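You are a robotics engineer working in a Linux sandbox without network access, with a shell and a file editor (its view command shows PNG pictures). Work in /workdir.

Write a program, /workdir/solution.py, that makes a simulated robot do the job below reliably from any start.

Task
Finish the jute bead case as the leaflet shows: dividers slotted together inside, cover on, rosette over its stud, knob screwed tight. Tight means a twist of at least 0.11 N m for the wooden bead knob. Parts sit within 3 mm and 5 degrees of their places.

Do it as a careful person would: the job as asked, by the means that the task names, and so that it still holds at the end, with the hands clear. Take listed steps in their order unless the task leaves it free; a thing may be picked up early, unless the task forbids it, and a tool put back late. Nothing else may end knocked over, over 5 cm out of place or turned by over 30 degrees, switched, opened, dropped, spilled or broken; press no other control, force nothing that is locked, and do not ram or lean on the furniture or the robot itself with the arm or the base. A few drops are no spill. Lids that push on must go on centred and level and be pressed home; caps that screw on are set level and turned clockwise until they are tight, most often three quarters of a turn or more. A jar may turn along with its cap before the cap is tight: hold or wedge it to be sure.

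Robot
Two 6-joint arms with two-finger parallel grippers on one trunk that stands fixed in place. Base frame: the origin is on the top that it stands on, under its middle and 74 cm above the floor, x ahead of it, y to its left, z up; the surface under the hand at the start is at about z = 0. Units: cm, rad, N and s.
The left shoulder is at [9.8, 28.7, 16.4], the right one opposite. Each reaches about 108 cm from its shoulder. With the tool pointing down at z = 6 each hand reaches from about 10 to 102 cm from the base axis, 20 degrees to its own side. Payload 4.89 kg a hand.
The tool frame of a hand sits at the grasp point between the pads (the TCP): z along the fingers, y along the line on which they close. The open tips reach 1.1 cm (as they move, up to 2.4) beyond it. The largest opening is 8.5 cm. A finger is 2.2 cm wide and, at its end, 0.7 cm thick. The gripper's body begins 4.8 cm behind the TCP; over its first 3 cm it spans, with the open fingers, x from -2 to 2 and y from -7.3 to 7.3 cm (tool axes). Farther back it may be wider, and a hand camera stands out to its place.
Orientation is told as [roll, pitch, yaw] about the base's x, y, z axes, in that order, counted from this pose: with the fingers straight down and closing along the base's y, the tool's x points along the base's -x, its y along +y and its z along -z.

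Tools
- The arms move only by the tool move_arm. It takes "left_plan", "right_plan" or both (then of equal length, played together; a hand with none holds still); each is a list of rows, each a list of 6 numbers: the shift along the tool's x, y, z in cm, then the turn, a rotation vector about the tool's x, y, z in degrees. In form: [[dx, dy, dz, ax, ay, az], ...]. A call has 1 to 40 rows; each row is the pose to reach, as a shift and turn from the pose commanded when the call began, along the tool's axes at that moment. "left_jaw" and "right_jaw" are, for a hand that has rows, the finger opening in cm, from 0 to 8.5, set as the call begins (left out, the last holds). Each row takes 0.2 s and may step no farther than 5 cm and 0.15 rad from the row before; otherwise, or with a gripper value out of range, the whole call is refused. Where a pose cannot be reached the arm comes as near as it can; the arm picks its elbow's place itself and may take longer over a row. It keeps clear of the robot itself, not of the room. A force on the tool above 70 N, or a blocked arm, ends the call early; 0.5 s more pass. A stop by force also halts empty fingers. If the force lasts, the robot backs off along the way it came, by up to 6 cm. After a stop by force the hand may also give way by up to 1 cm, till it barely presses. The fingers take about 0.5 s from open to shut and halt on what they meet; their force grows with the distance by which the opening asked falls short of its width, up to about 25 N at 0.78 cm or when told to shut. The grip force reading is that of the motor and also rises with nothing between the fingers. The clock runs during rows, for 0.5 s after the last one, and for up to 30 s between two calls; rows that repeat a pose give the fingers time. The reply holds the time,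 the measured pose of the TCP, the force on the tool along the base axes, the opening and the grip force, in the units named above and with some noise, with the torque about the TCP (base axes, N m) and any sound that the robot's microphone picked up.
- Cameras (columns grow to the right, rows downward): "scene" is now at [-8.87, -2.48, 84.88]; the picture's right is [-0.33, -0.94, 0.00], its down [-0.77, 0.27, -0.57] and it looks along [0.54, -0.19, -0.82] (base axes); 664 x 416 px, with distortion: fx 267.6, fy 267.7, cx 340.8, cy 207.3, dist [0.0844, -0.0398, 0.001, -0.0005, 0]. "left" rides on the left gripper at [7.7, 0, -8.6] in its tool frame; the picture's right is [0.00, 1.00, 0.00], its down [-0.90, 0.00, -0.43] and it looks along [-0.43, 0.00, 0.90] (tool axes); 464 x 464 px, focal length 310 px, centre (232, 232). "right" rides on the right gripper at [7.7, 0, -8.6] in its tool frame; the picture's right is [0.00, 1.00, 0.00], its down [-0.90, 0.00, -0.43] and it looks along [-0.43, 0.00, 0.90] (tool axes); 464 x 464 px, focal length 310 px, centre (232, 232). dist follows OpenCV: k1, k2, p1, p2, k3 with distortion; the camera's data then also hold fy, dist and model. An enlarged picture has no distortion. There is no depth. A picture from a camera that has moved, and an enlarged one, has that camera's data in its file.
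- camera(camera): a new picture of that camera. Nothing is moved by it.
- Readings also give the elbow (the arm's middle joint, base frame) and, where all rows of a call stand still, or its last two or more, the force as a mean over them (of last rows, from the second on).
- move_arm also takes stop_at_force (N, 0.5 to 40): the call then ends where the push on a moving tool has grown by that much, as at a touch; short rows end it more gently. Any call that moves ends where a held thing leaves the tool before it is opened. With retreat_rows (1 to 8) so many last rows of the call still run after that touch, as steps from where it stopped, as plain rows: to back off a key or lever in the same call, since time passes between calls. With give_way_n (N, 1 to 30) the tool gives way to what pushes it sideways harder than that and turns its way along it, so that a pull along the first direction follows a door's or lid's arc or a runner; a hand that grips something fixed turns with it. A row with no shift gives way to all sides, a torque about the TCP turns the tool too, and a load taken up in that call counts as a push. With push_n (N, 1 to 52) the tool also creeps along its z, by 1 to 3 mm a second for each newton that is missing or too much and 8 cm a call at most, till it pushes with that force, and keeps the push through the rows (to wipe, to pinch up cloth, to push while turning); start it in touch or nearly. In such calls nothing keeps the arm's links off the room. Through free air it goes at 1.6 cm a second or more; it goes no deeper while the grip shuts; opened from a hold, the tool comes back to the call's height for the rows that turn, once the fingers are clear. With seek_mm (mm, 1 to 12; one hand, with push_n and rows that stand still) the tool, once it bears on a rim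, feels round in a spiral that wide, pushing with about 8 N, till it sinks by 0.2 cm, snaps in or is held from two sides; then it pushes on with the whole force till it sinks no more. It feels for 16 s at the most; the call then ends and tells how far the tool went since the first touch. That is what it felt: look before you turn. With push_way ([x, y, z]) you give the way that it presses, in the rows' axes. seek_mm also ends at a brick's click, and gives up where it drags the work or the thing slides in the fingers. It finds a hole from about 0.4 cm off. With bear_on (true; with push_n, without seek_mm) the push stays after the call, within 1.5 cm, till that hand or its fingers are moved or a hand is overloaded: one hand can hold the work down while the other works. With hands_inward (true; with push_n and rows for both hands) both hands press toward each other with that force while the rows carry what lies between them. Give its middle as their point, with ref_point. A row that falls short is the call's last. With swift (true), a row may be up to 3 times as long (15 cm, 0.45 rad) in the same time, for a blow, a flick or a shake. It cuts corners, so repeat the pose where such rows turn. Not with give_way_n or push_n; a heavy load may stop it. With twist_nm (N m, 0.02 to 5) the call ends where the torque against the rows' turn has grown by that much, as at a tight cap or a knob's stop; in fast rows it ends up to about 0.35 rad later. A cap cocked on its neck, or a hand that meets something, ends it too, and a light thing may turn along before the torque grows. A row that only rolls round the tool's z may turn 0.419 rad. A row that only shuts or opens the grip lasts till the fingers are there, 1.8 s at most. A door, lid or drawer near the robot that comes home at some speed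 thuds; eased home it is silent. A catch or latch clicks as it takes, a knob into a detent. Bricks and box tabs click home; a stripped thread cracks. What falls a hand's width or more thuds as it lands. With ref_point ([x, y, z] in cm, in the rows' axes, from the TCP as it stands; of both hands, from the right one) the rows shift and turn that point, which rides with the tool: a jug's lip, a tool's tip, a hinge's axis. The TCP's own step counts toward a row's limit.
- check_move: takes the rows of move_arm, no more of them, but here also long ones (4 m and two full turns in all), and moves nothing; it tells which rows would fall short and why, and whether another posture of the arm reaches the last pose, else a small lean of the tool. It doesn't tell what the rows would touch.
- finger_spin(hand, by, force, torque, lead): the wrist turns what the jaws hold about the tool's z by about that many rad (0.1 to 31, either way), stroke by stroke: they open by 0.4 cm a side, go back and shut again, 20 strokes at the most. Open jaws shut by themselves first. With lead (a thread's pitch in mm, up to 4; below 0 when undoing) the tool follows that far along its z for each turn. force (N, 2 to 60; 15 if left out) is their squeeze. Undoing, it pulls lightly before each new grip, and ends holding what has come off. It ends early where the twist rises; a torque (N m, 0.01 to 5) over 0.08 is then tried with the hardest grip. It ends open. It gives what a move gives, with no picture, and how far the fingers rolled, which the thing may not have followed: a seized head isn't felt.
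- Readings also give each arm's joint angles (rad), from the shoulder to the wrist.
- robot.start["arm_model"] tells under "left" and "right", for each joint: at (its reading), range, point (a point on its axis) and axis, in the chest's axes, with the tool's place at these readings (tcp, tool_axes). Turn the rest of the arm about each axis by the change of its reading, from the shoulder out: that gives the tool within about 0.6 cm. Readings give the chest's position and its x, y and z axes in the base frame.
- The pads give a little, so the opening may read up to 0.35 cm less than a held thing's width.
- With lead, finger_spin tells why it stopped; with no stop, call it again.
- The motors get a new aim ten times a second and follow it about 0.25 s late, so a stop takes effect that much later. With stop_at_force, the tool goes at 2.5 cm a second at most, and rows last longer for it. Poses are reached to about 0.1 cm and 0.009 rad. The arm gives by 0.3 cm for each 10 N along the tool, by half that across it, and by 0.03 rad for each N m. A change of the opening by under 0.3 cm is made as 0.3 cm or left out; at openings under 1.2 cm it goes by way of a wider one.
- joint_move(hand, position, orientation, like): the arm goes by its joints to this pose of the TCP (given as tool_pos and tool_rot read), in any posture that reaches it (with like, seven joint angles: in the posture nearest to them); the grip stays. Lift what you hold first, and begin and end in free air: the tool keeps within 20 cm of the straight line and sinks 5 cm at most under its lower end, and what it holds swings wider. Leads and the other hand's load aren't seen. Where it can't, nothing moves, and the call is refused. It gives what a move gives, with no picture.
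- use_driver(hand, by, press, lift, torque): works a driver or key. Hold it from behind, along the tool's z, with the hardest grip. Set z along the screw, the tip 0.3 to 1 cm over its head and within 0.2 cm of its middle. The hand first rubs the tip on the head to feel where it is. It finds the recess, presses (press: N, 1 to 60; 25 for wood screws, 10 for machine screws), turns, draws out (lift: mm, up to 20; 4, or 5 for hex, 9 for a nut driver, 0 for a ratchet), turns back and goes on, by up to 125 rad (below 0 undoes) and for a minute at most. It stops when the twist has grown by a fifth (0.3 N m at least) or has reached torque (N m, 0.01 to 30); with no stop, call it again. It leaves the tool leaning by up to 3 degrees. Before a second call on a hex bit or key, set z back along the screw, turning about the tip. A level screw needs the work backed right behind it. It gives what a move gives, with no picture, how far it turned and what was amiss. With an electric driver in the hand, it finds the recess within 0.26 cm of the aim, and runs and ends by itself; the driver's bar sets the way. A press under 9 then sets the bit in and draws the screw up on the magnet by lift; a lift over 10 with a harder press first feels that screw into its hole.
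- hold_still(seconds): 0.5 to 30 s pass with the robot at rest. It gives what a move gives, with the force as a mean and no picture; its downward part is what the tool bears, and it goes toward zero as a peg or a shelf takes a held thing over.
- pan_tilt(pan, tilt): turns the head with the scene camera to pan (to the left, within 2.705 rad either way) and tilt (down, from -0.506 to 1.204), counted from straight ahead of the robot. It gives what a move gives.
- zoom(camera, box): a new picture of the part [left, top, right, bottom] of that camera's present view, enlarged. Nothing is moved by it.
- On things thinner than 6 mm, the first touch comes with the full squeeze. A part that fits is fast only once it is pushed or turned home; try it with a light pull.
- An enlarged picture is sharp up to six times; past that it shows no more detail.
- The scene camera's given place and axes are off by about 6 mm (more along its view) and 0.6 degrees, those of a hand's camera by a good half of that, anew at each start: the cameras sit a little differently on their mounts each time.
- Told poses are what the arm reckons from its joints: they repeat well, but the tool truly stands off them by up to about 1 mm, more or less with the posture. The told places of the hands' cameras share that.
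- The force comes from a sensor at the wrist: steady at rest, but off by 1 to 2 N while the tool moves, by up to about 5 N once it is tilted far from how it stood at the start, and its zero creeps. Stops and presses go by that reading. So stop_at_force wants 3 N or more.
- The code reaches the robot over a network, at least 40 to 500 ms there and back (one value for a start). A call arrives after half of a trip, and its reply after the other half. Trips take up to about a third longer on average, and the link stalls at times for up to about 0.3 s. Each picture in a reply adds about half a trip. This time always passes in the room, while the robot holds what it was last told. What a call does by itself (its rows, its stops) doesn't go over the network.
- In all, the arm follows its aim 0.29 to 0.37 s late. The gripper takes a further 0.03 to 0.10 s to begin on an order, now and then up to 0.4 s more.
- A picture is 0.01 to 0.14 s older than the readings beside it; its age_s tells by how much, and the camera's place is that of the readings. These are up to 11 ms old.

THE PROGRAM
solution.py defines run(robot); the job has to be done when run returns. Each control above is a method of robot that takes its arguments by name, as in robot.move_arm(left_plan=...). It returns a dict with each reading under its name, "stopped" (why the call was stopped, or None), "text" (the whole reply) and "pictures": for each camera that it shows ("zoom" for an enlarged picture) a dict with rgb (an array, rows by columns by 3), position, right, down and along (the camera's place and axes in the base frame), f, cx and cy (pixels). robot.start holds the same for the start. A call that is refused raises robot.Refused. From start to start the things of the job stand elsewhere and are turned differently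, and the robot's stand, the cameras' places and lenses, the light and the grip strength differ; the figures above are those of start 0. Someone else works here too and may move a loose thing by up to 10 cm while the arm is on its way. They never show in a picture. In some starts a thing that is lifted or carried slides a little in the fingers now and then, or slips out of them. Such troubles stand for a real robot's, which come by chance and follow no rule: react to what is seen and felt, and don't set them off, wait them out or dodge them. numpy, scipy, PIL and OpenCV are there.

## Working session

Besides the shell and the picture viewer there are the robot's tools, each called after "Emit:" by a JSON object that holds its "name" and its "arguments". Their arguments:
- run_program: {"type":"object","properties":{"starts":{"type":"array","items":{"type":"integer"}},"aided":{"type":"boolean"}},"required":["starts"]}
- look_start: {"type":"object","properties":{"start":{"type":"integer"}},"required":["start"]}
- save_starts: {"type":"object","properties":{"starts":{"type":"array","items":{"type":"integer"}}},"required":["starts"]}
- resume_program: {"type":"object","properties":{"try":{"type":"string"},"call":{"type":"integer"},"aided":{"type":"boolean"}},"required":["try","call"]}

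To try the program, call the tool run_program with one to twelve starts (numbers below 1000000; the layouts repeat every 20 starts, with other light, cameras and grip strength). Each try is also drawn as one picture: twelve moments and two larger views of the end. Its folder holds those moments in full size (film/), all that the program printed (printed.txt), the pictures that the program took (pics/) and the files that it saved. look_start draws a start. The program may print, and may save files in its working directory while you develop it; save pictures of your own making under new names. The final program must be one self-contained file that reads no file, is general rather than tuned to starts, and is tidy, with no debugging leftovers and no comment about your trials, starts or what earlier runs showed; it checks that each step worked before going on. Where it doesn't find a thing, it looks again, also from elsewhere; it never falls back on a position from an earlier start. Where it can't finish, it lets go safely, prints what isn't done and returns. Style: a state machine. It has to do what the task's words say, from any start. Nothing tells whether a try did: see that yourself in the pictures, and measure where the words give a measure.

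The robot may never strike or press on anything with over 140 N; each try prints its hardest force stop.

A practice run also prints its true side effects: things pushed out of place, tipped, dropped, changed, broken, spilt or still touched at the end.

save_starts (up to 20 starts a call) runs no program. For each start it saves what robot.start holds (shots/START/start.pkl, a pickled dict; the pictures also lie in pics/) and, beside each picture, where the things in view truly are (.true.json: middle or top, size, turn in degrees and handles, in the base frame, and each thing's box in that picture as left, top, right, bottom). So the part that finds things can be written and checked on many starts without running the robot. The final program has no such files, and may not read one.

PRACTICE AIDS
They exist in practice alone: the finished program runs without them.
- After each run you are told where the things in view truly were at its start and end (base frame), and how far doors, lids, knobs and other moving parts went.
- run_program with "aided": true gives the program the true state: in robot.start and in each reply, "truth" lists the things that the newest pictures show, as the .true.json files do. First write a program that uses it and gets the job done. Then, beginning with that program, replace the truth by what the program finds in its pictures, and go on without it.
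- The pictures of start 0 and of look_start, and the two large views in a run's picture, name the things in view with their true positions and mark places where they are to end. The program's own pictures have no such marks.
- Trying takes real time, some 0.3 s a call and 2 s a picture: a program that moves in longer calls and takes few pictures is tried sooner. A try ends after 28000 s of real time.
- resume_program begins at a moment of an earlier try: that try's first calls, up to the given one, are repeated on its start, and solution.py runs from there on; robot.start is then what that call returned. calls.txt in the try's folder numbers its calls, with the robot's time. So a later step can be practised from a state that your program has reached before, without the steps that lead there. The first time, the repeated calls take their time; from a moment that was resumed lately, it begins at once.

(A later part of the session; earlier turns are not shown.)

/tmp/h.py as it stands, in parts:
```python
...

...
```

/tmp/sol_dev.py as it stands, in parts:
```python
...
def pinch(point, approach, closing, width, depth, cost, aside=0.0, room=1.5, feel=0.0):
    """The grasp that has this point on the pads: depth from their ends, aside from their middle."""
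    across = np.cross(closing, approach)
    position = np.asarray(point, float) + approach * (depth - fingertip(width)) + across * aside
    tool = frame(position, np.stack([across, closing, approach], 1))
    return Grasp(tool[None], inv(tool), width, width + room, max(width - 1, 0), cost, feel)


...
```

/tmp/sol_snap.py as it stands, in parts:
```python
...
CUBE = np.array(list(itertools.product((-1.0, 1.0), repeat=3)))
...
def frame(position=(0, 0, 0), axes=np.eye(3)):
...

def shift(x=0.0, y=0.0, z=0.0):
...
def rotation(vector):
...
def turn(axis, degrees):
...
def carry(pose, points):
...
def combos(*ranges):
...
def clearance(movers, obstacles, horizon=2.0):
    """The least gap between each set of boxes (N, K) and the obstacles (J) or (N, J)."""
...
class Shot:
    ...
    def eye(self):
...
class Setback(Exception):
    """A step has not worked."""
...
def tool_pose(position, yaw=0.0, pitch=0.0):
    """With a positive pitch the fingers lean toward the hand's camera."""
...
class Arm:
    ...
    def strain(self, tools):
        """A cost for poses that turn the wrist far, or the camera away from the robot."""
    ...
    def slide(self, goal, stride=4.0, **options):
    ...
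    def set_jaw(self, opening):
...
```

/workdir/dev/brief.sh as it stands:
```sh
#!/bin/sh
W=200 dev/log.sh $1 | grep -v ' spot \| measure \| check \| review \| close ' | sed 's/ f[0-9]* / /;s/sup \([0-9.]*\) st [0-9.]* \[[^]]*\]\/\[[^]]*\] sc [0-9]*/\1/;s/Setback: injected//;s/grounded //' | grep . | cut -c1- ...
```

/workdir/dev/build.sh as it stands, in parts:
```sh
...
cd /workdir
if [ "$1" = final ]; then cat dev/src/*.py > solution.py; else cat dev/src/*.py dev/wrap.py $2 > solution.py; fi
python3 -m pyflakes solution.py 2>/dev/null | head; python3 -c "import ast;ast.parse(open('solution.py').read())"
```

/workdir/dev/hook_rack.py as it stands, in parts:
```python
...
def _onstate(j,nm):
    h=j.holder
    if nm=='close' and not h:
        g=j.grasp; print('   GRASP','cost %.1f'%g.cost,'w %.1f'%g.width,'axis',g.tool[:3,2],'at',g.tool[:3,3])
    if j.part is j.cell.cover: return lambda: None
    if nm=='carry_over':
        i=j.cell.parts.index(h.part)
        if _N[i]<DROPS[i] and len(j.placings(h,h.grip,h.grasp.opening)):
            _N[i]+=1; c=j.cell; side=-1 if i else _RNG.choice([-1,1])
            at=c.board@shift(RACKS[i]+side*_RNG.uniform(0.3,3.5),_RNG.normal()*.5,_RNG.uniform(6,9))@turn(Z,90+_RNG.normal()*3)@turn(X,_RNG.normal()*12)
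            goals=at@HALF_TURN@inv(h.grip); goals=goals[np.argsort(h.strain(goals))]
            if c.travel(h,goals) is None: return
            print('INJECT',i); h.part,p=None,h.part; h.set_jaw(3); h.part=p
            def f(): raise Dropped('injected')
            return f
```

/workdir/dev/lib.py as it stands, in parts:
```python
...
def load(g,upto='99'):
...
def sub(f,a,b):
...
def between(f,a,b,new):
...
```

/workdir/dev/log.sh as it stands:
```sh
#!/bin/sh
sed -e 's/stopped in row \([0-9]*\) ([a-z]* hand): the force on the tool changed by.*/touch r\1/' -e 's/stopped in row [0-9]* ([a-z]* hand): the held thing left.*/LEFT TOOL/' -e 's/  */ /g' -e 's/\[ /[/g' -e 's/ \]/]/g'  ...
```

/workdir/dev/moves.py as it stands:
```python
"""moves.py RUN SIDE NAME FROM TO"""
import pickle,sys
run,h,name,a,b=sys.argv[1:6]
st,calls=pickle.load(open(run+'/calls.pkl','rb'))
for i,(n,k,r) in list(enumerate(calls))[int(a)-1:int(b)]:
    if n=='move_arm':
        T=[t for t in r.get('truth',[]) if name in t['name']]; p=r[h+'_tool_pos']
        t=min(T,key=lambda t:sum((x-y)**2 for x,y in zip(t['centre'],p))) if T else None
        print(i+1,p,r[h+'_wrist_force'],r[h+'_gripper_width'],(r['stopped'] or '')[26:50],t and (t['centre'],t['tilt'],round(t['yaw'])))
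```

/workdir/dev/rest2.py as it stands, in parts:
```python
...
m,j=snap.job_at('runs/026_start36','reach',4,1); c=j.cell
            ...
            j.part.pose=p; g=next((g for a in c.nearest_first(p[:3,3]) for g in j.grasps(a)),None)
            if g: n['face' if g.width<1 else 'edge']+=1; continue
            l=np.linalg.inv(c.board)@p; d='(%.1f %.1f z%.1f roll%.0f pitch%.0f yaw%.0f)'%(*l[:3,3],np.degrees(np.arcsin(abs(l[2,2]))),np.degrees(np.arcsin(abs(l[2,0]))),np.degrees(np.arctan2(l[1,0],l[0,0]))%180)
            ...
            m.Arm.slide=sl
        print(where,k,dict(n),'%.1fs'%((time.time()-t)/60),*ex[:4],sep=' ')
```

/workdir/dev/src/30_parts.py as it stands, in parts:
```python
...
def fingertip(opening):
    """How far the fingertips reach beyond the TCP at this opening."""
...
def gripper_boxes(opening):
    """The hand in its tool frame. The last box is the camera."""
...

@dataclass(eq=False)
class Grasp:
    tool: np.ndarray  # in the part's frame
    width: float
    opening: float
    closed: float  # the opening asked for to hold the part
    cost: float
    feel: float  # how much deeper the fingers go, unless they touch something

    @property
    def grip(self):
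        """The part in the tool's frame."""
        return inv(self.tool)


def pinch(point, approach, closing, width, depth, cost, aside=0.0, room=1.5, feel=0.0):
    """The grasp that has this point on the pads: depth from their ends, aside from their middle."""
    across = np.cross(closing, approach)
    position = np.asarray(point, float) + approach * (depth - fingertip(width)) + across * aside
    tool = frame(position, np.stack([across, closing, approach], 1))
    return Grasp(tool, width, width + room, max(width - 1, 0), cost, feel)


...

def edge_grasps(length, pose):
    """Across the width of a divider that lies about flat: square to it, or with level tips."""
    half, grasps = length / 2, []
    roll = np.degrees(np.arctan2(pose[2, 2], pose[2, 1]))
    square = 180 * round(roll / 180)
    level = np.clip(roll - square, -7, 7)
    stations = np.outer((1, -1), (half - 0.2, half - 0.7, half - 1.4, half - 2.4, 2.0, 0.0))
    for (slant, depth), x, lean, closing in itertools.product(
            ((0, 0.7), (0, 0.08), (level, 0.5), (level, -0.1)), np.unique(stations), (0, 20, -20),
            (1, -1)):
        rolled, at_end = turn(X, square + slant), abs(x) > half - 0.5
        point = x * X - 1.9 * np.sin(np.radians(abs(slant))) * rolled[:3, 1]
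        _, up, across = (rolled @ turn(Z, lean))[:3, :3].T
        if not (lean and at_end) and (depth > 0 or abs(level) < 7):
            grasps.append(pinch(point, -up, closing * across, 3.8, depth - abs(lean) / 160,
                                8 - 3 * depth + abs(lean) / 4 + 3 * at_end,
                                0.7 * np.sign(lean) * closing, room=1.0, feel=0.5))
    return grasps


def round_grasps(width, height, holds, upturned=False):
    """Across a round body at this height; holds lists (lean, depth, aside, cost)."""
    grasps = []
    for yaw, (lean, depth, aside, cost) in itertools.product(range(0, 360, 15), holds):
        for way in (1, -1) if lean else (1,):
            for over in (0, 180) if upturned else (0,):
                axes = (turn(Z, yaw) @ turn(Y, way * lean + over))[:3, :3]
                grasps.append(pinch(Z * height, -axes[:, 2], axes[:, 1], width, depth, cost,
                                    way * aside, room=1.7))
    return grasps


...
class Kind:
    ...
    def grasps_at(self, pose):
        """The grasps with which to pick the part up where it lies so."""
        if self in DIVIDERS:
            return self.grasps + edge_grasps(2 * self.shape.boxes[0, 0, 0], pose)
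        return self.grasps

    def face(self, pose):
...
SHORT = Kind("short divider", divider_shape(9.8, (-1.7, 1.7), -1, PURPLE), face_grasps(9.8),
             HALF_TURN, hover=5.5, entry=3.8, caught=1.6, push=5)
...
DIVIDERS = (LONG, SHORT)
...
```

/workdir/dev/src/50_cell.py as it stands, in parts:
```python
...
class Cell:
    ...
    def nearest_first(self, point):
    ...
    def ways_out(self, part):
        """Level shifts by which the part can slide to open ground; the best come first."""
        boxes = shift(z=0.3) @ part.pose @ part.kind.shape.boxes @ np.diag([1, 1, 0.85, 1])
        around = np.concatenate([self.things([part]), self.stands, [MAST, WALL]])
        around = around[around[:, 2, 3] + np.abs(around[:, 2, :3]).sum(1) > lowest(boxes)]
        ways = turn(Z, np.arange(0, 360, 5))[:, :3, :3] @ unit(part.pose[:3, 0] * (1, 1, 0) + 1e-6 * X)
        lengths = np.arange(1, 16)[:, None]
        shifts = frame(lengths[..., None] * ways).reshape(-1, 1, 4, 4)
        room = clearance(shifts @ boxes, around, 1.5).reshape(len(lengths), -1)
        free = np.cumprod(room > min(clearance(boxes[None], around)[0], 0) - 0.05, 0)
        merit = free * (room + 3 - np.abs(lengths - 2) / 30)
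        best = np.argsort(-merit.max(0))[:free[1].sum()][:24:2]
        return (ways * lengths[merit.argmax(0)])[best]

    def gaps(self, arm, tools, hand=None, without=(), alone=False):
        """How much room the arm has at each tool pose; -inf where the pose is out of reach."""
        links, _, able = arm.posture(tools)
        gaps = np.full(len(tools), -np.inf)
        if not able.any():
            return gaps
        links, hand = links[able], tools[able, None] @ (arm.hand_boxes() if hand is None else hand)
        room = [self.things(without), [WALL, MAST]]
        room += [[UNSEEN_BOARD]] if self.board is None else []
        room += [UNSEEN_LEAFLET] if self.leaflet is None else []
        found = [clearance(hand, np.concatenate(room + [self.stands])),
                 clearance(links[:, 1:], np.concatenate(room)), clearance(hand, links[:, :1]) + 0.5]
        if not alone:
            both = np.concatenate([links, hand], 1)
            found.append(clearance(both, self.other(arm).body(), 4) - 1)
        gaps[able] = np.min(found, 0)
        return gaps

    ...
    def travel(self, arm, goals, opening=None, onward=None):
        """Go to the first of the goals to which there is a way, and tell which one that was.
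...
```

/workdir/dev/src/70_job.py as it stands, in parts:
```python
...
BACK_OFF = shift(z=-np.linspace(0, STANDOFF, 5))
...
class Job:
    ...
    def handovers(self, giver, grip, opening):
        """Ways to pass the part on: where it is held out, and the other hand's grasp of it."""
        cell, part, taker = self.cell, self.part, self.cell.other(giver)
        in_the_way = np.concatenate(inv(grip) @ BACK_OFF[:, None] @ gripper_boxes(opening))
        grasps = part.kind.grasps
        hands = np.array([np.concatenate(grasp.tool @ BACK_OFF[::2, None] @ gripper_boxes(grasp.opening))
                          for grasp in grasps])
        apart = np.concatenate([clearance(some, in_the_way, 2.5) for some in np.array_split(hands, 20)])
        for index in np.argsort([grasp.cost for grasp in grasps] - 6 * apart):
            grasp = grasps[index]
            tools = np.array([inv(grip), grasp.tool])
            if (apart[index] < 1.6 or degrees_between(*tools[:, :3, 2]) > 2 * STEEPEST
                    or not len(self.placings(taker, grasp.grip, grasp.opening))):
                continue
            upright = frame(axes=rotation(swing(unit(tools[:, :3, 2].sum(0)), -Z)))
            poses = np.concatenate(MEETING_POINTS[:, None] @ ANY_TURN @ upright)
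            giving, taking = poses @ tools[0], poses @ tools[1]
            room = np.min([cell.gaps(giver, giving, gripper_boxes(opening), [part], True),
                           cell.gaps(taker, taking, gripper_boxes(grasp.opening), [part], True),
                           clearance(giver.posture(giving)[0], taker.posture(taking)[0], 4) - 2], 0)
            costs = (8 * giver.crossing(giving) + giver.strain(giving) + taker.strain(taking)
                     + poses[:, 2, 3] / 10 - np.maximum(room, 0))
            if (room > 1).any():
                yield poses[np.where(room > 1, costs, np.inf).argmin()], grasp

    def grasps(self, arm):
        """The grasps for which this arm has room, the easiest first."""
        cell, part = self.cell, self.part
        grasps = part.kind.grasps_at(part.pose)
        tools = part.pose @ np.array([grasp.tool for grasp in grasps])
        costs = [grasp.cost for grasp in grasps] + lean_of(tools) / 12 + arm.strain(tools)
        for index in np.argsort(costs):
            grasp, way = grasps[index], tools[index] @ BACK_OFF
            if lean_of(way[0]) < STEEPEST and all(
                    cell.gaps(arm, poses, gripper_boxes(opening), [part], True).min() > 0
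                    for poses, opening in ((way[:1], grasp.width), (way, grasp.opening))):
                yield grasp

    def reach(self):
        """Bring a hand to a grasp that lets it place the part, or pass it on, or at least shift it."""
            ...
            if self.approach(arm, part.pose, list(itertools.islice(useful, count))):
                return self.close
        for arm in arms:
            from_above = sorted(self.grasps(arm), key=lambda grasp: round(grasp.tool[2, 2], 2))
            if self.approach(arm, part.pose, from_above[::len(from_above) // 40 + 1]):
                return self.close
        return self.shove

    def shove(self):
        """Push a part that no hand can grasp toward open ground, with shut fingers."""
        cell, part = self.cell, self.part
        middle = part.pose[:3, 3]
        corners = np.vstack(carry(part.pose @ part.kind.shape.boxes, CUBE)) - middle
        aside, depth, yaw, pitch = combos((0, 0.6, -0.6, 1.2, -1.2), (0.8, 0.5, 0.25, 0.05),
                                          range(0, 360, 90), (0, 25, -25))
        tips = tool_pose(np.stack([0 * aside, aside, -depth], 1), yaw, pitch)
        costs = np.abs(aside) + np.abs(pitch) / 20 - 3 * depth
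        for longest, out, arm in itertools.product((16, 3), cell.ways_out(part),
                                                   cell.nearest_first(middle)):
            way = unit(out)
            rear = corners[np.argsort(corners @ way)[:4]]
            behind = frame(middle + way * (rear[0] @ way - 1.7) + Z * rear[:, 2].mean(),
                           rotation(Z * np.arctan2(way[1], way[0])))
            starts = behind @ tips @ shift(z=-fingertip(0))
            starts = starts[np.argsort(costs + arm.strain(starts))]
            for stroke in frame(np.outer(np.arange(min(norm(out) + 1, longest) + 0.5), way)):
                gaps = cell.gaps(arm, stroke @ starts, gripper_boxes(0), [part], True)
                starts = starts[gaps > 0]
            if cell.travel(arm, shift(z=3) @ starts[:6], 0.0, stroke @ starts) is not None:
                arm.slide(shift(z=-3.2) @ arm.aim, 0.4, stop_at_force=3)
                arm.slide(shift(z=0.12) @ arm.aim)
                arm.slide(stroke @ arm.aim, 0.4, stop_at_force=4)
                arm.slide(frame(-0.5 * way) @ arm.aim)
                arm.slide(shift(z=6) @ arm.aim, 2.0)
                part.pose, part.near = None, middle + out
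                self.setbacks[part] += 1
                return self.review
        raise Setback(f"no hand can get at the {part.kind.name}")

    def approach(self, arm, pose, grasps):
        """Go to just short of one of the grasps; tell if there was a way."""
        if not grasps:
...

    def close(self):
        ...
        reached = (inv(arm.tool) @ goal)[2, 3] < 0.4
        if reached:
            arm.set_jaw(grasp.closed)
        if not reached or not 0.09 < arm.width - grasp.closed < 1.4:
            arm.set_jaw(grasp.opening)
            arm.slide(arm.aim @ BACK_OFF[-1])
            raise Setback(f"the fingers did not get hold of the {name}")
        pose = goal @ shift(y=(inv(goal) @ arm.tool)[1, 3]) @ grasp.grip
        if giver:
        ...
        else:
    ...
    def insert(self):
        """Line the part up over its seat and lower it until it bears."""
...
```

```bash
cd /workdir && python3 - <<'E'
import sys; sys.path.insert(0,'dev')
from lib import sub,between
between('30',"@dataclass(eq=False)\nclass Grasp","def pinch",'''@dataclass(eq=False)
class Grasp:
    way: np.ndarray  # the tool's poses in the part's frame, from its approach until it shuts
    grip: np.ndarray  # the part in the tool's frame, once it is held
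    width: float
    opening: float
    closed: float  # the opening asked for to hold the part
    cost: float
    feel: float  # how much deeper the fingers go, unless they touch something

    @property
    def tool(self):
        return self.way[0]


''')
sub('30',"return Grasp(tool, width,","return Grasp(tool[None], inv(tool), width,")
sub('30',"def round_grasps(",'''def scoops(length, pose):
    """Of a divider that lies aslant: a finger goes under its high edge and swings it up."""
    half, grasps = length / 2, []
    upper, high = np.copysign(1, pose[2, 1:3])
    slant = np.arctan2(abs(pose[2, 2]), abs(pose[2, 1]))
    lying = frame((0, -0.15 * upper, -1.9 * high),
                  np.stack([-upper * high * X, high * Z, upper * Y], 1))
    ground = lying @ turn(X, -np.degrees(slant))  # on the low edge, with y level and z up
    for end, closing, rise, depth, beyond in itertools.product(
            (1, -1), (1, -1), (52, 62, 72), (2.0, 1.3), (0, 0.5, 0.9, 1.3)):
        _, along, over = turn(X, rise)[:3, :3].T
        station = end * (half - 1.2) * X
        grasp = pinch(station + 3.8 * along + 0.15 * over, -along, closing * over, 0.3, depth,
                      rise / 10 + 2 * beyond - depth + 4, room=2.0)
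        tip = carry(grasp.tool, np.array([(0, -closing * grasp.opening / 2, fingertip(grasp.opening))]))
        hook = station + end * beyond * X + (0.75 * over[2] + 0.2) * Z - tip
        way = [*frame(hook + np.outer((3.8 * np.cos(slant) + 0.4, 2.8), Y)) @ grasp.tool,
               shift(end * beyond) @ grasp.tool, grasp.tool]
        grasps.append(replace(grasp, way=ground @ way, grip=grasp.grip @ turn(X, rise) @ inv(lying)))
    return grasps if 0.15 < slant < 0.7 else []


def round_grasps(''')
sub('30','''        if self in DIVIDERS:
            return self.grasps + edge_grasps(2 * self.shape.boxes[0, 0, 0], pose)
        return self.grasps
''','''        if self not in DIVIDERS:
            return self.grasps
        length = 2 * self.shape.boxes[0, 0, 0]
        return self.grasps + edge_grasps(length, pose) + scoops(length, pose)
''')
sub('70','''            grasp, way = grasps[index], tools[index] @ BACK_OFF
''','''            grasp = grasps[index]
            way = part.pose @ grasp.way
''')
sub('70',"((way[:1], grasp.width), (way, grasp.opening))):","""((way, grasp.opening), (way[-1:], grasp.width),
                                           (way[0] @ BACK_OFF[1:], grasp.opening))):""")
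sub('70','''        if reached:
            arm.set_jaw(grasp.closed)
''','''        if reached:
            for pose in fit.pose @ grasp.way[1:]:
                arm.slide(pose, 0.15, stop_at_force=8)
            arm.set_jaw(grasp.closed)
''')
sub('70',"        pose = goal @ shift(y=(inv(goal)","        goal = fit.pose @ grasp.way[-1]\n        pose = goal @ shift(y=(inv(goal)")
sub('70','''                return self.close
        return self.shove
''','''                return self.close
        for twin in cell.parts[cell.parts.index(part) + 1:]:
            if twin.kind is part.kind and not twin.done and part.pose[2, 2] < 0.99 < twin.pose[2, 2]:
                part.pose, twin.pose = twin.pose, part.pose  # the one in its rack goes first
                return self.find
        return self.shove
''')
sub('50','"""Level shifts by which the part can slide to open ground; the best come first."""','"""Level directions in which the part can slide to open ground; the best come first."""')
between('50',"        merit = free * (room + 3 - np.abs(lengths - 2) / 30)","    def gaps(",'''        merit = (free * (room + 3 - lengths / 30)).max(0)
        return ways[np.argsort(-merit)[:free[1].sum()]][:24:2]

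''')
between('70',"    def shove(","    def approach(",'''    def shove(self):
        """Push a part that no hand can grasp a little toward open ground, with shut fingers.

        The fingers rise as they push, so that the part is not driven into a gap.
        """
        cell, part = self.cell, self.part
        middle = part.pose[:3, 3]
        corners = np.vstack(carry(part.pose @ part.kind.shape.boxes, CUBE)) - middle
        aside, depth, yaw, pitch = combos((0, 0.6, -0.6, 1.2, -1.2), (0.8, 0.5, 0.25, 0.05),
                                          range(0, 360, 90), (0, 25, -25))
        tips = tool_pose(np.stack([0 * aside, aside, -depth], 1), yaw, pitch)
        costs = np.abs(aside) + np.abs(pitch) / 20 - 3 * depth
        for way, arm in itertools.product(cell.ways_out(part), cell.nearest_first(middle)):
            rear = corners[np.argsort(corners @ way)[:4]]
            behind = middle + way * (rear[0] @ way - 1.7) + Z * rear[:, 2].mean()
            starts = frame(behind, rotation(Z * np.arctan2(way[1], way[0]))) @ tips
            starts = starts[np.argsort(costs + arm.strain(starts))] @ shift(z=-fingertip(0))
            for stroke in frame(np.linspace(0 * way, 3 * way, 4)):
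                gaps = cell.gaps(arm, stroke @ starts, gripper_boxes(0), [part], True)
                starts = starts[gaps > 0]
            if cell.travel(arm, shift(z=3) @ starts[:6], 0.0, stroke @ starts) is not None:
                arm.slide(shift(z=-3.2) @ arm.aim, 0.4, stop_at_force=3)
                arm.slide(shift(z=0.12) @ arm.aim)
                rise = max(behind[2] + fingertip(0) - arm.aim[2, 3], 0)
                arm.slide(shift(z=rise) @ stroke @ arm.aim, 0.2, stop_at_force=4)
                arm.slide(frame(5 * Z - way) @ arm.aim, 2.0)
                part.pose, part.near = None, middle
                self.setbacks[part] += 1
                return self.review
        raise Setback(f"no hand can get at the {part.kind.name}")

''')
between('dev/rest2.py',"            if g: n[","        print(where",'''            if g: n['scoop' if len(g.way)>1 else 'face' if g.width<1 else 'edge']+=1; continue
            l=np.linalg.inv(c.board)@p; d='(%.1f %.1f z%.1f roll%.0f pitch%.0f yaw%.0f)'%(*l[:3,3],np.degrees(np.arcsin(l[2,2]))*np.sign(l[0,2]),np.degrees(np.arcsin(abs(l[2,0]))),np.degrees(np.arctan2(l[1,0],l[0,0]))%180)
            keep=[q.pose for q in c.parts]
            for q in c.parts[k+1:]:
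                if q.kind is j.part.kind: q.pose=None
            G=lambda: next((g for a in c.nearest_first(p[:3,3]) for g in j.grasps(a)),None)
            if G(): n['twin']+=1
            else:
                w=c.ways_out(j.part); j.part.pose=m.frame(2.3*w[0])@p if len(w) else p
                key='shoved' if G() else 'none'; n[key]+=1; ex.append(d+key)
            for q,o in zip(c.parts,keep): q.pose=o
''')
sub('dev/hook_rack.py',"'   GRASP',","'   GRASP',len(g.way),")
E
python3 dev/rest2.py
```

```text
Traceback (most recent call last):
  File "/workdir/dev/rest2.py", line 5, in <module>
    m,j=snap.job_at('runs/026_start36','reach',4,1); c=j.cell
        ~~~~~~~~~~~^^^^^^^^^^^^^^^^^^^^^^^^^^^^^^^^
  File "/workdir/dev/snap.py", line 17, in job_at
    m._restore(j,s)
    ~~~~~~~~~~^^^^^
  File "/tmp/sol_snap.py", line 2115, in _restore
    for a,d in zip(c.arms,s['arms']): vars(a).update(d); a.part=P(d['part']); a.grasp=G(d['grasp'])
                                                                                      ~^^^^^^^^^^^^
  File "/tmp/sol_snap.py", line 2112, in <lambda>
    c=j.cell; P=lambda i:None if i is None else c.parts[i]; G=lambda d:d and Grasp(**{k:d[k] if k in d else inv(d["grip"]) for k in Grasp.__dataclass_fields__})
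                                                                                                                ~^^^^^^^^
KeyError: 'grip'
```

```bash
cd /workdir && python3 - <<'E'
import sys; sys.path.insert(0,'dev')
from lib import sub,between
sub('dev/wrap.py','''d[k] if k in d else inv(d["grip"])''','''d[k] if k in d else d["tool"][None] if k=="way" else inv(d["tool"])''')
E
python3 dev/rest2.py | cut -c1-300
cat > /tmp/sc.py <<'E'
import sys; sys.path.insert(0,'dev')
import lib; lib.load(globals(),'30')
im=np.full((300,1600,3),255,np.uint8)
for k,(roll,i) in enumerate(((74,0),(-74,12),(106,16+24),(-116,8+72))):
    pose=turn(X,roll); s=scoops(9.8,pose)[i]
    def draw(boxes,col):
        for b in pose@boxes:
            P=carry(b,CUBE)[:,[1,2]]*np.array([1,-1])*36+(200+400*k,230)
            cv2.polylines(im,[cv2.convexHull(np.int32(P))],True,col,1,cv2.LINE_AA)
    draw(SHORT.shape.boxes,(0,0,0))
    for w,c in zip(s.way,((255,0,0),(0,160,0),(0,0,255))):
        draw(w@gripper_boxes(s.opening)[[0,4]],c)
    draw(s.way[-1]@s.grip@SHORT.shape.boxes,(120,120,120)); print(s.way[:,0,3],np.linalg.det(s.grip))
cv2.imwrite('pics/a.png',im[...,::-1])
E
python3 /tmp/sc.py
```

```text
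rack 0 {'edge': 40, 'twin': 5, 'scoop': 15} 0.1s
rack 1 {'edge': 46, 'scoop': 14} 0.1s
rack 2 {'edge': 36, 'twin': 6, 'scoop': 18} 0.1s
rack 4 {'edge': 42, 'scoop': 16, 'none': 2} 0.1s (39.6 -0.4 z0.8 roll-19 pitch1 yaw88)none (40.0 1.5 z0.7 roll-17 pitch0 yaw91)none
way 0 {'edge': 59, 'scoop': 1} 0.0s
way 1 {'edge': 59, 'scoop': 1} 0.0s
way 2 {'edge': 59, 'scoop': 1} 0.1s
way 4 {'edge': 56, 'shoved': 2, 'scoop': 2} 0.1s (14.7 0.7 z2.0 roll-25 pitch2 yaw86)shoved (-2.2 -2.4 z5.4 roll0 pitch0 yaw173)shoved
[-3.7 -3.7 -3.7 -3.7] 1.0
[3.7 3.7 3.7 3.7] 1.0
[3.7 3.7 3.7 3.7] 0.9999999999999997
[3.7 3.7 3.7 3.7] 1.0
```

View /workdir/pics/a.png

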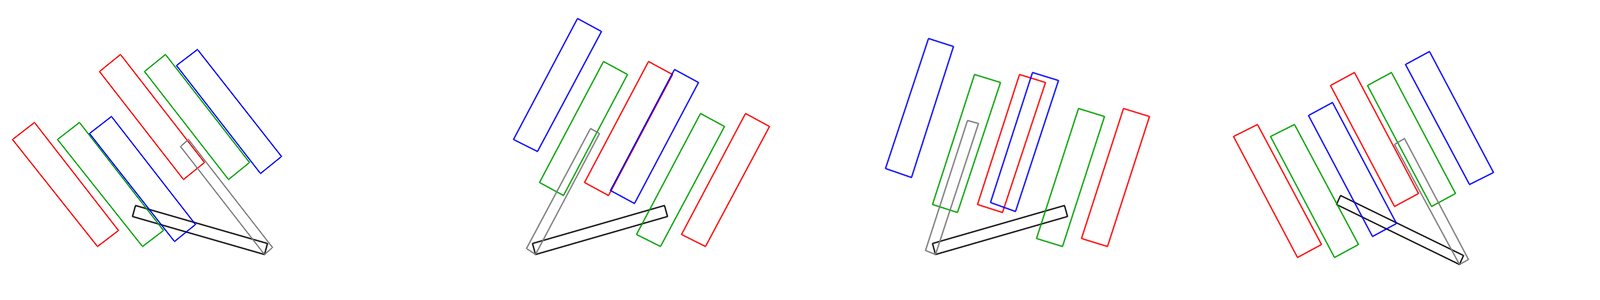

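```bash
cd /workdir && python3 - <<'E'
import sys; sys.path.insert(0,'dev')
from lib import sub,between
between('30',"def scoops(","def round_grasps(",'''def scoops(boxes, pose):
    """Of a divider that lies aslant: a finger goes under its high edge and swings it up."""
    half, grasps = boxes[0, 0, 0], []
    upper, high = np.copysign(1, pose[2, 1:3])
    slant = np.arctan2(abs(pose[2, 2]), abs(pose[2, 1]))
    if not 0.15 < slant < 0.7:
        return grasps
    lying = frame((0, -0.15 * upper, -1.9 * high),
                  np.stack([-upper * high * X, high * Z, upper * Y], 1))
    ground = lying @ turn(X, -np.degrees(slant))  # on the low edge, with y level and z up
    for end, closing, rise, room, depth, beyond in itertools.product(
            (X, -X), (1, -1), (52, 62, 72), (2, 3), (2.0, 1.3), (0, 0.5, 0.9, 1.3)):
        _, along, over = turn(X, rise)[:3, :3].T
        grasp = pinch(end * (half - 1.2) + 3.8 * along + 0.15 * over, -along, closing * over, 0.3,
                      depth, 2 + rise / 10 + room - depth + 2 * beyond, room=room)
        tip = (grasp.tool @ shift(0, -closing * grasp.opening / 2, fingertip(grasp.opening)))[:3, 3]
        under = shift(0, [3.8 * np.cos(slant) + 0.4, 2.8] - tip[1], 0.75 * over[2] + 0.2 - tip[2])
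        way = ground @ [*frame(end * beyond) @ [*under, np.eye(4)], np.eye(4)] @ grasp.tool
        if clearance(way[:1, None] @ gripper_boxes(grasp.opening), boxes, 0.3)[0] > 0.2:
            grasps.append(replace(grasp, way=way, grip=grasp.grip @ turn(X, rise) @ inv(lying)))
    return grasps


''')
sub('30',"def edge_grasps(length, pose):","def edge_grasps(boxes, pose):")
sub('30','''or with level tips."""
    half, grasps = length / 2, []''','''or with level tips."""
    half, grasps = boxes[0, 0, 0], []''')
sub('30','''        length = 2 * self.shape.boxes[0, 0, 0]
        return self.grasps + edge_grasps(length, pose) + scoops(length, pose)
''','''        return self.grasps + edge_grasps(self.shape.boxes, pose) + scoops(self.shape.boxes, pose)
''')
E
python3 dev/rest2.py | cut -c1-200;  python3 dev/resume.py runs/034_start47 reach 1 0 /tmp/h.py
```

```text
rack 0 {'edge': 40, 'twin': 8, 'scoop': 12} 0.2s
rack 1 {'edge': 46, 'scoop': 14} 0.1s
rack 2 {'edge': 36, 'twin': 6, 'scoop': 18} 0.2s
rack 4 {'edge': 42, 'scoop': 16, 'none': 2} 0.2s (39.6 -0.4 z0.8 roll-19 pitch1 yaw88)none (40.0 1.5 z0.7 roll-17 pitch0 yaw91)none
way 0 {'edge': 59, 'scoop': 1} 0.1s
way 1 {'edge': 59, 'scoop': 1} 0.1s
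way 2 {'edge': 59, 'scoop': 1} 0.1s
way 4 {'edge': 56, 'shoved': 2, 'scoop': 2} 0.2s (14.7 0.7 z2.0 roll-25 pitch2 yaw86)shoved (-2.2 -2.4 z5.4 roll0 pitch0 yaw173)shoved
resume runs/034_start47 call 73 (offset 0 )
```

Emit:
{"name": "resume_program", "arguments": {"try": "034_start47", "call": 73, "aided": true}}

```text
start 47: the program ran to its end; ended at 1259 s after 589 calls; force stops 0; side effects: none; picture: runs/040_start47/film.png
truly, at the start (base frame, cm): long card divider middle [32.5, 9.0, 2.8], turned 0.0 degrees; long card divider middle [32.5, 14.5, 2.8], turned 0.0 degrees; short card divider middle [32.5, 20.0, 2.8], turned 0.0 degrees; short card divider middle [32.5, 25.5, 2.8], turned 0.0 degrees; short card divider middle [32.5, 31.0, 2.8], turned 0.0 degrees; bead case cover middle [38.1, -23.9, 3.2], turned -81.0 degrees; pierced rosette middle [21.8, -36.6, 1.4], turned 131.0 degrees; wooden bead knob middle [40.2, -46.0, 1.1], turned -177.0 degrees; bead case leaflet middle [59.9, 6.0, 13.3], turned -94.0 degrees; jute bead case middle [32.5, -4.5, 3.5], turned -90.0 degrees; project board middle [32.5, -4.5, 1.4], turned -90.0 degrees
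truly, at the end (base frame, cm): long card divider middle [34.2, -4.5, 3.3], turned -90.0 degrees; long card divider middle [30.8, -4.6, 3.3], turned -90.0 degrees; short card divider middle [32.5, -0.7, 3.3], turned -180.0 degrees; short card divider middle [32.5, -8.4, 3.3], turned -180.0 degrees; short card divider middle [32.5, -4.6, 3.3], turned 0.0 degrees; bead case cover middle [38.1, -24.0, 3.2], turned -81.0 degrees; pierced rosette middle [21.8, -36.7, 1.4], turned 131.0 degrees; jute bead case middle [32.5, -4.5, 3.5], turned -90.0 degrees; project board middle [32.5, -4.6, 1.4], turned -90.0 degrees; bead case leaflet middle [59.9, 6.0, 13.3], turned -94.0 degrees
setbacks 12 | [find] cover #589 t=1257.7 cpu=227
```

```bash
cd /workdir && dev/brief.sh runs/040_start47 | sed 's/ axis.*//;s/ ERR.*T / T/' | grep -v 'touch r\|is seen' | awk '/GRASP|INJECT/{printf " %s",$0; next}{printf "\n%s",$0}' | sed 's/\[reach\] //;s/\[close\] //;s/\[carry_over\] //' | cut -c1-150
```

```text
  GRASP cost 0.0 w 0.3 INJECT 1
 #27 long x2 1.17 [32.2 13.05 1.91] tilt 62.8 yaw -180.0 T62 yaw 0  GRASP cost 11.5 w 0.3
Setback: the fingers did not get hold of the long divider
 #44 long x2 1.16 [32.22 12.4 1.74] tilt 71.0 yaw 177.3 T71 yaw -3  GRASP cost 9.2 w 0.3
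 #56 left [39.01, 13.05, 9.71] F [0.1, -0.5, -0.2] w 0.0 LEFT TOOL
Setback: the long divider slipped out of the left hand
 #73 long x2 1.24 [33.74 12.54 1.76] tilt 67.1 yaw -178.5 T67 yaw 1  GRASP cost 7.2 w 0.3
 #83 left [39.93, 13.51, 10.19] F [0.1, 0.5, 0.3] w 0.0 LEFT TOOL
Setback: the long divider slipped out of the left hand
 #100 long x2 1.19 [34.4 12.27 1.72] tilt 68.4 yaw 3.0 T68 yaw 3  GRASP cost 7.2 w 0.3 INJECT 1
 #130 long x2 1.17 [32.39 10.46 1.88] tilt 65.9 yaw 0.1 T62 yaw 0
 #155 long x2 1.28 [29.92 11.48 1.64] tilt 71.2 yaw -0.0 T70 yaw 0  GRASP cost 7.2 w 0.3
 #187 short x2 1.22 [32.5 20.05 2.8] tilt 0.4 yaw -179.9 T0 yaw 0  GRASP cost 0.0 w 0.3 INJECT 2
 #214 short x2 1.19 [32.57 18.45 2.79] tilt 1.6 yaw 176.9 T1 yaw -3  GRASP cost 0.0 w 0.3 INJECT 2
 #241 short x2 1.17 [32.79 16.39 1.77] tilt 69.2 yaw -177.4 T69 yaw 3
 #247 short x2 1.12 [32.48 25.48 2.81] tilt 0.6 yaw -179.8 T0 yaw 0  GRASP cost 0.0 w 0.3 INJECT 2
 #274 short x2 1.19 [32.75 19.55 2.15] tilt 90.0 yaw -179.5 T90 yaw 1  GRASP cost 7.8 w 3.8
 #320 short x2 1.19 [32.75 16.52 1.75] tilt 70.6 yaw -177.0 T69 yaw 3
 #326 short x2 1.21 [32.46 31.01 2.8] tilt 0.7 yaw 180.0 T0 yaw 0  GRASP cost 0.0 w 0.3 INJECT 3
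 #353 short x2 1.23 [32.93 22.84 1.62] tilt 108.1 yaw 178.0 T109 yaw -2  GRASP cost 10.2 w 0.3
 #380 short x2 1.14 [16.04 20.03 1.89] tilt 179.9 yaw 150.1 T180 yaw -30  GRASP cost 5.6 w 0.3 INJECT 3
 #427 short x2 1.22 [32.95 22.61 2.8] tilt 0.4 yaw 177.4 T0 yaw 178  GRASP cost 0.0 w 0.3 INJECT 3
 #454 short x2 1.18 [32.53 24.74 2.14] tilt 90.2 yaw -178.6 T90 yaw -179  GRASP cost 5.9 w 3.8
 #497 short x2 1.18 [32.73 16.48 1.73] tilt 69.5 yaw -177.7 T69 yaw 3
 #524 short x2 1.26 [30.86 17.17 1.57] tilt 74.3 yaw -180.0 T74 yaw 0  GRASP cost 10.0 w 0.3
 #536 left [29.36, 27.29, 11.11] F [-0.6, -0.7, -0.1] w 0.0 LEFT TOOL
Setback: the short divider slipped out of the left hand
 #551 short x2 1.18 [32.44 24.64 2.14] tilt 89.8 yaw -3.1 T90 yaw -3  GRASP cost 5.9 w 3.8
[find] 
```

```bash
cd /workdir && for r in "32 37" "49 57" "78 84" "105 111" "160 166"; do python3 dev/moves.py runs/040_start47 left long $r | cut -c1-120; done; python3 dev/moves.py runs/040_start47 left short 529 537 | cut -c1-120
```

```text
32 [39.68, 15.31, 4.12] [0.0, 0.5, 1.0] 2.33  ([32.2, 13.0, 1.9], 62, 0)
33 [39.65, 14.36, 4.12] [0.8, 0.3, 0.6] 2.33  ([32.2, 13.0, 1.9], 62, 0)
34 [39.65, 13.63, 5.29] [0.6, 0.4, 0.0] 2.33  ([32.3, 12.4, 1.7], 71, -3)
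35 [38.38, 13.65, 5.29] [0.7, 0.1, 0.4] 2.33  ([32.3, 12.4, 1.7], 71, -3)
36 [38.39, 13.65, 5.29] [0.4, 0.3, 0.3] 0.0  ([32.3, 12.4, 1.7], 71, -3)
37 [38.39, 13.65, 5.29] [0.5, 0.2, 0.3] 2.28  ([32.3, 12.4, 1.7], 71, -3)
49 [39.03, 14.52, 4.14] [0.1, -0.1, 0.7] 2.28  ([32.3, 12.4, 1.7], 71, -3)
50 [39.03, 13.31, 4.15] [0.3, -0.1, 0.7] 2.28  ([32.2, 12.3, 1.7], 67, -4)
51 [38.89, 12.28, 4.77] [0.1, 0.3, 0.2] 2.28  ([32.2, 11.8, 2.2], 49, -4)
52 [38.46, 12.29, 4.81] [0.3, -0.4, 0.3] 2.28  ([32.2, 11.7, 2.2], 49, -4)
53 [38.46, 12.31, 4.91] [-0.8, 1.7, 3.8] 0.29  ([32.1, 11.4, 2.7], 28, -3)
54 [38.45, 12.32, 10.62] [0.4, -0.1, 0.2] 0.29  ([32.1, 11.4, 8.3], 28, -3)
56 [39.01, 13.05, 9.71] [0.1, -0.5, -0.2] 0.0 d): the held thing left  ([33.8, 12.5, 1.7], 67, 1)
57 [38.99, 13.05, 9.69] [0.2, -0.3, 0.0] 2.28  ([33.8, 12.5, 1.7], 67, 1)
78 [39.87, 15.54, 4.18] [0.2, 0.1, 1.0] 2.28  ([33.8, 12.5, 1.7], 67, 1)
79 [39.79, 14.38, 4.14] [0.4, 0.5, 0.5] 2.28  ([33.8, 12.5, 1.7], 67, 1)
80 [39.9, 13.54, 4.33] [0.0, 0.5, 0.7] 2.28  ([33.9, 11.9, 1.7], 68, -3)
81 [39.88, 13.53, 4.34] [0.4, 0.0, 0.9] 2.28  ([33.9, 11.9, 1.7], 68, -3)
82 [39.98, 13.5, 4.66] [-0.9, -0.4, 10.0] 0.36  ([34.0, 11.5, 2.5], 46, -1)
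83 [39.93, 13.51, 10.19] [0.1, 0.5, 0.3] 0.0 d): the held thing left  ([34.4, 12.3, 1.7], 68, 3)
84 [39.93, 13.51, 10.17] [0.4, 0.0, 0.6] 2.28  ([34.4, 12.3, 1.7], 68, 3)
105 [40.42, 15.38, 4.17] [0.0, 0.1, 0.7] 2.33  ([34.4, 12.3, 1.7], 68, 3)
106 [40.44, 14.33, 4.16] [0.5, 0.2, 0.9] 2.33  ([34.4, 12.2, 1.7], 68, 3)
107 [40.56, 13.41, 4.33] [0.3, 0.4, 0.7] 2.33  ([34.6, 11.8, 1.7], 66, -3)
108 [40.56, 13.41, 4.33] [0.0, 0.5, 0.6] 2.33  ([34.6, 11.8, 1.7], 66, -3)
109 [40.55, 13.36, 4.64] [0.4, -1.1, 9.5] 0.36  ([34.6, 11.4, 2.7], 45, 0)
110 [40.5, 13.38, 10.2] [0.3, 0.2, 0.1] 0.29  ([34.5, 11.5, 8.2], 39, 0)
161 [23.77, 6.75, 6.55] [-0.7, -0.5, 0.4] 2.28  ([29.9, 11.4, 1.6], 70, 0)
162 [23.77, 8.56, 4.22] [-0.5, -0.3, 0.8] 2.28  ([29.9, 11.4, 1.6], 70, 0)
163 [23.76, 9.76, 4.17] [-0.5, -0.6, -0.1] 2.28  ([29.9, 11.6, 1.6], 71, -1)
164 [23.77, 10.71, 4.31] [-0.2, -0.6, 0.0] 2.28  ([29.8, 11.6, 1.9], 61, -7)
165 [23.76, 10.71, 4.3] [-0.3, -0.6, -0.1] 2.28  ([29.8, 11.6, 1.9], 61, -8)
166 [23.77, 10.66, 4.61] [-1.1, 0.7, 9.5] 0.36  ([29.9, 12.1, 2.8], 42, -4)
529 [26.26, 14.81, 4.1] [-0.4, -0.8, -0.3] 2.28  ([30.9, 17.2, 1.5], 74, 0)
530 [26.24, 16.08, 4.08] [-0.1, -0.7, -0.4] 2.28  ([30.8, 17.1, 1.7], 68, -7)
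531 [26.25, 17.13, 4.66] [-0.7, -0.8, -0.3] 2.28  ([30.4, 17.1, 2.2], 52, -19)
532 [27.13, 17.12, 4.7] [-0.9, -0.6, -0.1] 2.28  ([30.4, 17.2, 2.3], 47, -19)
533 [27.19, 16.99, 4.96] [-2.0, -1.3, 7.8] 0.29  ([30.6, 17.9, 3.4], 31, -5)
534 [27.15, 17.16, 10.66] [-0.9, -0.6, -0.6] 0.29  ([30.6, 18.0, 9.0], 30, -5)
536 [29.36, 27.29, 11.11] [-0.6, -0.7, -0.1] 0.0 d): the held thing left  ([32.4, 24.6, 2.2], 90, -3)
537 [29.36, 27.3, 11.07] [-0.3, -0.9, -0.4] 2.28  ([32.4, 24.6, 2.2], 90, -3)
```

```bash
cd /workdir && python3 - <<'E'
import sys; sys.path.insert(0,'dev')
from lib import sub,between
sub('30',"(2, 3), (2.0, 1.3), (0, 0.5","(2, 3), (2.2, 1.6), (0, 0.5")
sub('30',"        way = ground @ [*frame(end * beyond) @ [*under, np.eye(4)], np.eye(4)] @ grasp.tool\n","        way = ground @ [*frame(end * beyond) @ [*under, lifted], lifted] @ grasp.tool\n")
sub('30',"with y level and z up\n","with y level and z up\n    lifted = shift(z=0.35)\n")
E
for s in 54 56 58; do echo == $s; W=200 dev/log.sh runs/035_start$s | sed -n '/INJECT/,$p' | grep -v ' check [lr]' | sed 's/ f[0-9]* / /;s/sup \([0-9.]*\) st [0-9.]* \(\[[^]]*\]\/\[[^]]*\]\)/\1/;s/spot \[[^]]*\]//' | cut -c1-135 | head -14; done
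```

```text
== 54
[carry_over] INJECT 3 ('carry_over', np.float64(0.9))
Setback: the short divider slipped out of the left hand
[note_drop] [search]  #201  short x3 0.76 UNSEEN sc 47 [27.46 -6.59 5.08] tilt 89.4 yaw -0.9 ERR [0.06 1.51 1.78] T 0 yaw 0
 #208  short x2 0.78 sc 42 [27.52 -6.58 5.11] tilt 92.5 yaw -1.5 ERR [0.12 1.52 1.81] T 0 yaw 0
 #211  short x3 0.69 sc 48 [27.51 -6.56 5.02] tilt 91.0 yaw -1.5 ERR [0.11 1.54 1.72] T 0 yaw 0
 #214  short x4 0.68 sc 55 [27.51 -6.56 5.03] tilt 91.1 yaw -1.4 ERR [0.11 1.54 1.73] T 0 yaw 0
[reach] [close]  #217 close short x1 0.72 sc 15 [27.49 -6.43 5.04] tilt 91.1 yaw -1.4 ERR [0.09 1.67 1.74] T 0 yaw 0
[carry_over] [hand_over] Setback: the left arm was stopped on its way
[carry_over] [hand_over] [close]  #234 close short x2 0.17 UNSEEN sc -13 [22.03 -0.02 14.03] tilt 44.6 yaw 17.0 ERR [5.33 -3.82 11.23] 
Setback: the short divider is no longer where it was seen
[carry_over] [hand_over] Setback: the short divider slipped out of the right hand
[note_drop] [search]  #250  short x3 0.76 sc 56 [16.75 3.83 2.89] tilt 5.1 yaw -89.9 ERR [0.05 0.03 0.09] T 4 yaw 90
 #260  short x2 0.78 sc 43 [16.72 3.8 2.86] tilt 4.3 yaw -90.3 ERR [0.02 0. 0.06] T 4 yaw 90
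 #263  short x3 0.70 sc 52 [16.65 3.81 2.77] tilt 4.6 yaw -89.8 ERR [-0.05 0.01 -0.03] T 4 yaw 90
== 56
[carry_over] INJECT 2 ('carry_over', np.float64(0.9))
Setback: the short divider slipped out of the left hand
 #142  short x3 0.67 UNSEEN sc 38 [32.5 -11.63 5.08] tilt 90.2 yaw 90.2 ERR [-0. 1.67 1.78] T 0 yaw 0
 #148  short x2 0.59 UNSEEN sc 25 [32.5 -8.25 5.3] tilt 81.2 yaw 90.3 ERR [-0. 5.05 2.] T 0 yaw 0
 #152  short x2 0.61 UNSEEN sc 28 [32.49 -8.28 5.06] tilt 89.2 yaw 90.3 ERR [-0.01 5.02 1.76] T 0 yaw 0
 #155  short x3 0.59 UNSEEN sc 32 [32.49 -8.28 5.06] tilt 89.2 yaw 90.3 ERR [-0.01 5.02 1.76] T 0 yaw 0
 #161  short x2 0.54 UNSEEN sc 22 [33.1 -9.81 6.83] tilt 142.7 yaw 90.4 ERR [0.6 3.49 3.53] T 0 yaw 0
 #167  short x2 0.52 UNSEEN sc 21 [32.99 -10.31 6.68] tilt 137.9 yaw 90.2 ERR [0.49 2.99 3.38] T 0 yaw 0
 #170  short x3 0.50 UNSEEN sc 23 [32.85 -11.21 6.38] tilt 131.2 yaw 90.3 ERR [0.35 2.09 3.08] T 0 yaw 0
 #179  short x3 0.70 sc 34 [31.85 -10.93 6.68] tilt 37.9 yaw 90.0 ERR [-0.65 2.37 3.38] T 0 yaw 0
 #194  short x2 0.41 UNSEEN sc 8 [31.94 -9.22 6.58] tilt 139.9 yaw 90.1 ERR [-0.56 4.08 3.28] T 0 yaw 0
 #204  short x3 0.66 UNSEEN sc 30 [32.02 -30.3 4.37] tilt 157.9 yaw -177.7 ERR [-0.48 -17. 1.07] T 0 yaw 0
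 #210  short x2 0.71 UNSEEN sc 32 [32.41 -15.11 5.76] tilt 97.2 yaw -179.6 ERR [-0.09 -1.81 2.46] T 0 yaw 0
 #213  short x3 0.71 UNSEEN sc 42 [32.4 -15.11 5.75] tilt 82.8 yaw -179.7 ERR [-0.1 -1.81 2.45] T 0 yaw 0
== 58
[carry_over] INJECT 3 ('carry_over', np.float64(1.0))
Setback: the short divider slipped out of the left hand
[note_drop] [search]  #149  short x3 0.93 sc 66 [32.5 -1.59 5.08] tilt 89.5 yaw -179.4 ERR [-0. 1.71 1.78] T 0 yaw 0
 #155  short x2 0.80 sc 43 [32.47 -1.58 5.06] tilt 90.6 yaw -179.7 ERR [-0.03 1.72 1.76] T 0 yaw 0
 #159  short x3 0.82 UNSEEN sc 51 [32.47 -1.58 5.05] tilt 90.3 yaw -179.7 ERR [-0.03 1.72 1.75] T 0 yaw 0
 #162  short x4 0.83 UNSEEN sc 64 [32.47 -1.58 5.05] tilt 90.3 yaw -179.7 ERR [-0.03 1.72 1.75] T 0 yaw 0
 #168  short x2 0.95 UNSEEN sc 37 [32.49 -1.56 5.06] tilt 88.9 yaw -179.6 ERR [-0.01 1.74 1.76] T 0 yaw 0
 #171  short x3 0.91 UNSEEN sc 47 [32.48 -1.57 5.05] tilt 90.4 yaw -179.6 ERR [-0.02 1.73 1.75] T 0 yaw 0
 #174  short x4 0.85 UNSEEN sc 67 [32.48 -1.58 5.05] tilt 90.2 yaw -179.7 ERR [-0.02 1.72 1.75] T 0 yaw 0
 #183  short x3 0.91 UNSEEN sc 55 [32.48 -1.23 5.04] tilt 88.7 yaw -179.6 ERR [-0.02 -1.73 1.74] T 0 yaw 0
 #189  short x2 0.94 UNSEEN sc 40 [32.48 -1.57 5.06] tilt 89.4 yaw -179.6 ERR [-0.02 1.73 1.76] T 0 yaw 0
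 #192  short x3 0.92 UNSEEN sc 54 [32.48 -1.57 5.05] tilt 90.6 yaw -179.6 ERR [-0.02 1.73 1.75] T 0 yaw 0
 #195  short x4 0.87 UNSEEN sc 74 [32.48 -1.58 5.05] tilt 90.3 yaw -179.7 ERR [-0.02 1.72 1.75] T 0 yaw 0
 #199  short x2 0.81 sc 43 [32.5 -1.53 5.33] tilt 83.4 yaw -179.7 ERR [-0. 1.77 2.03] T 0 yaw 0
```

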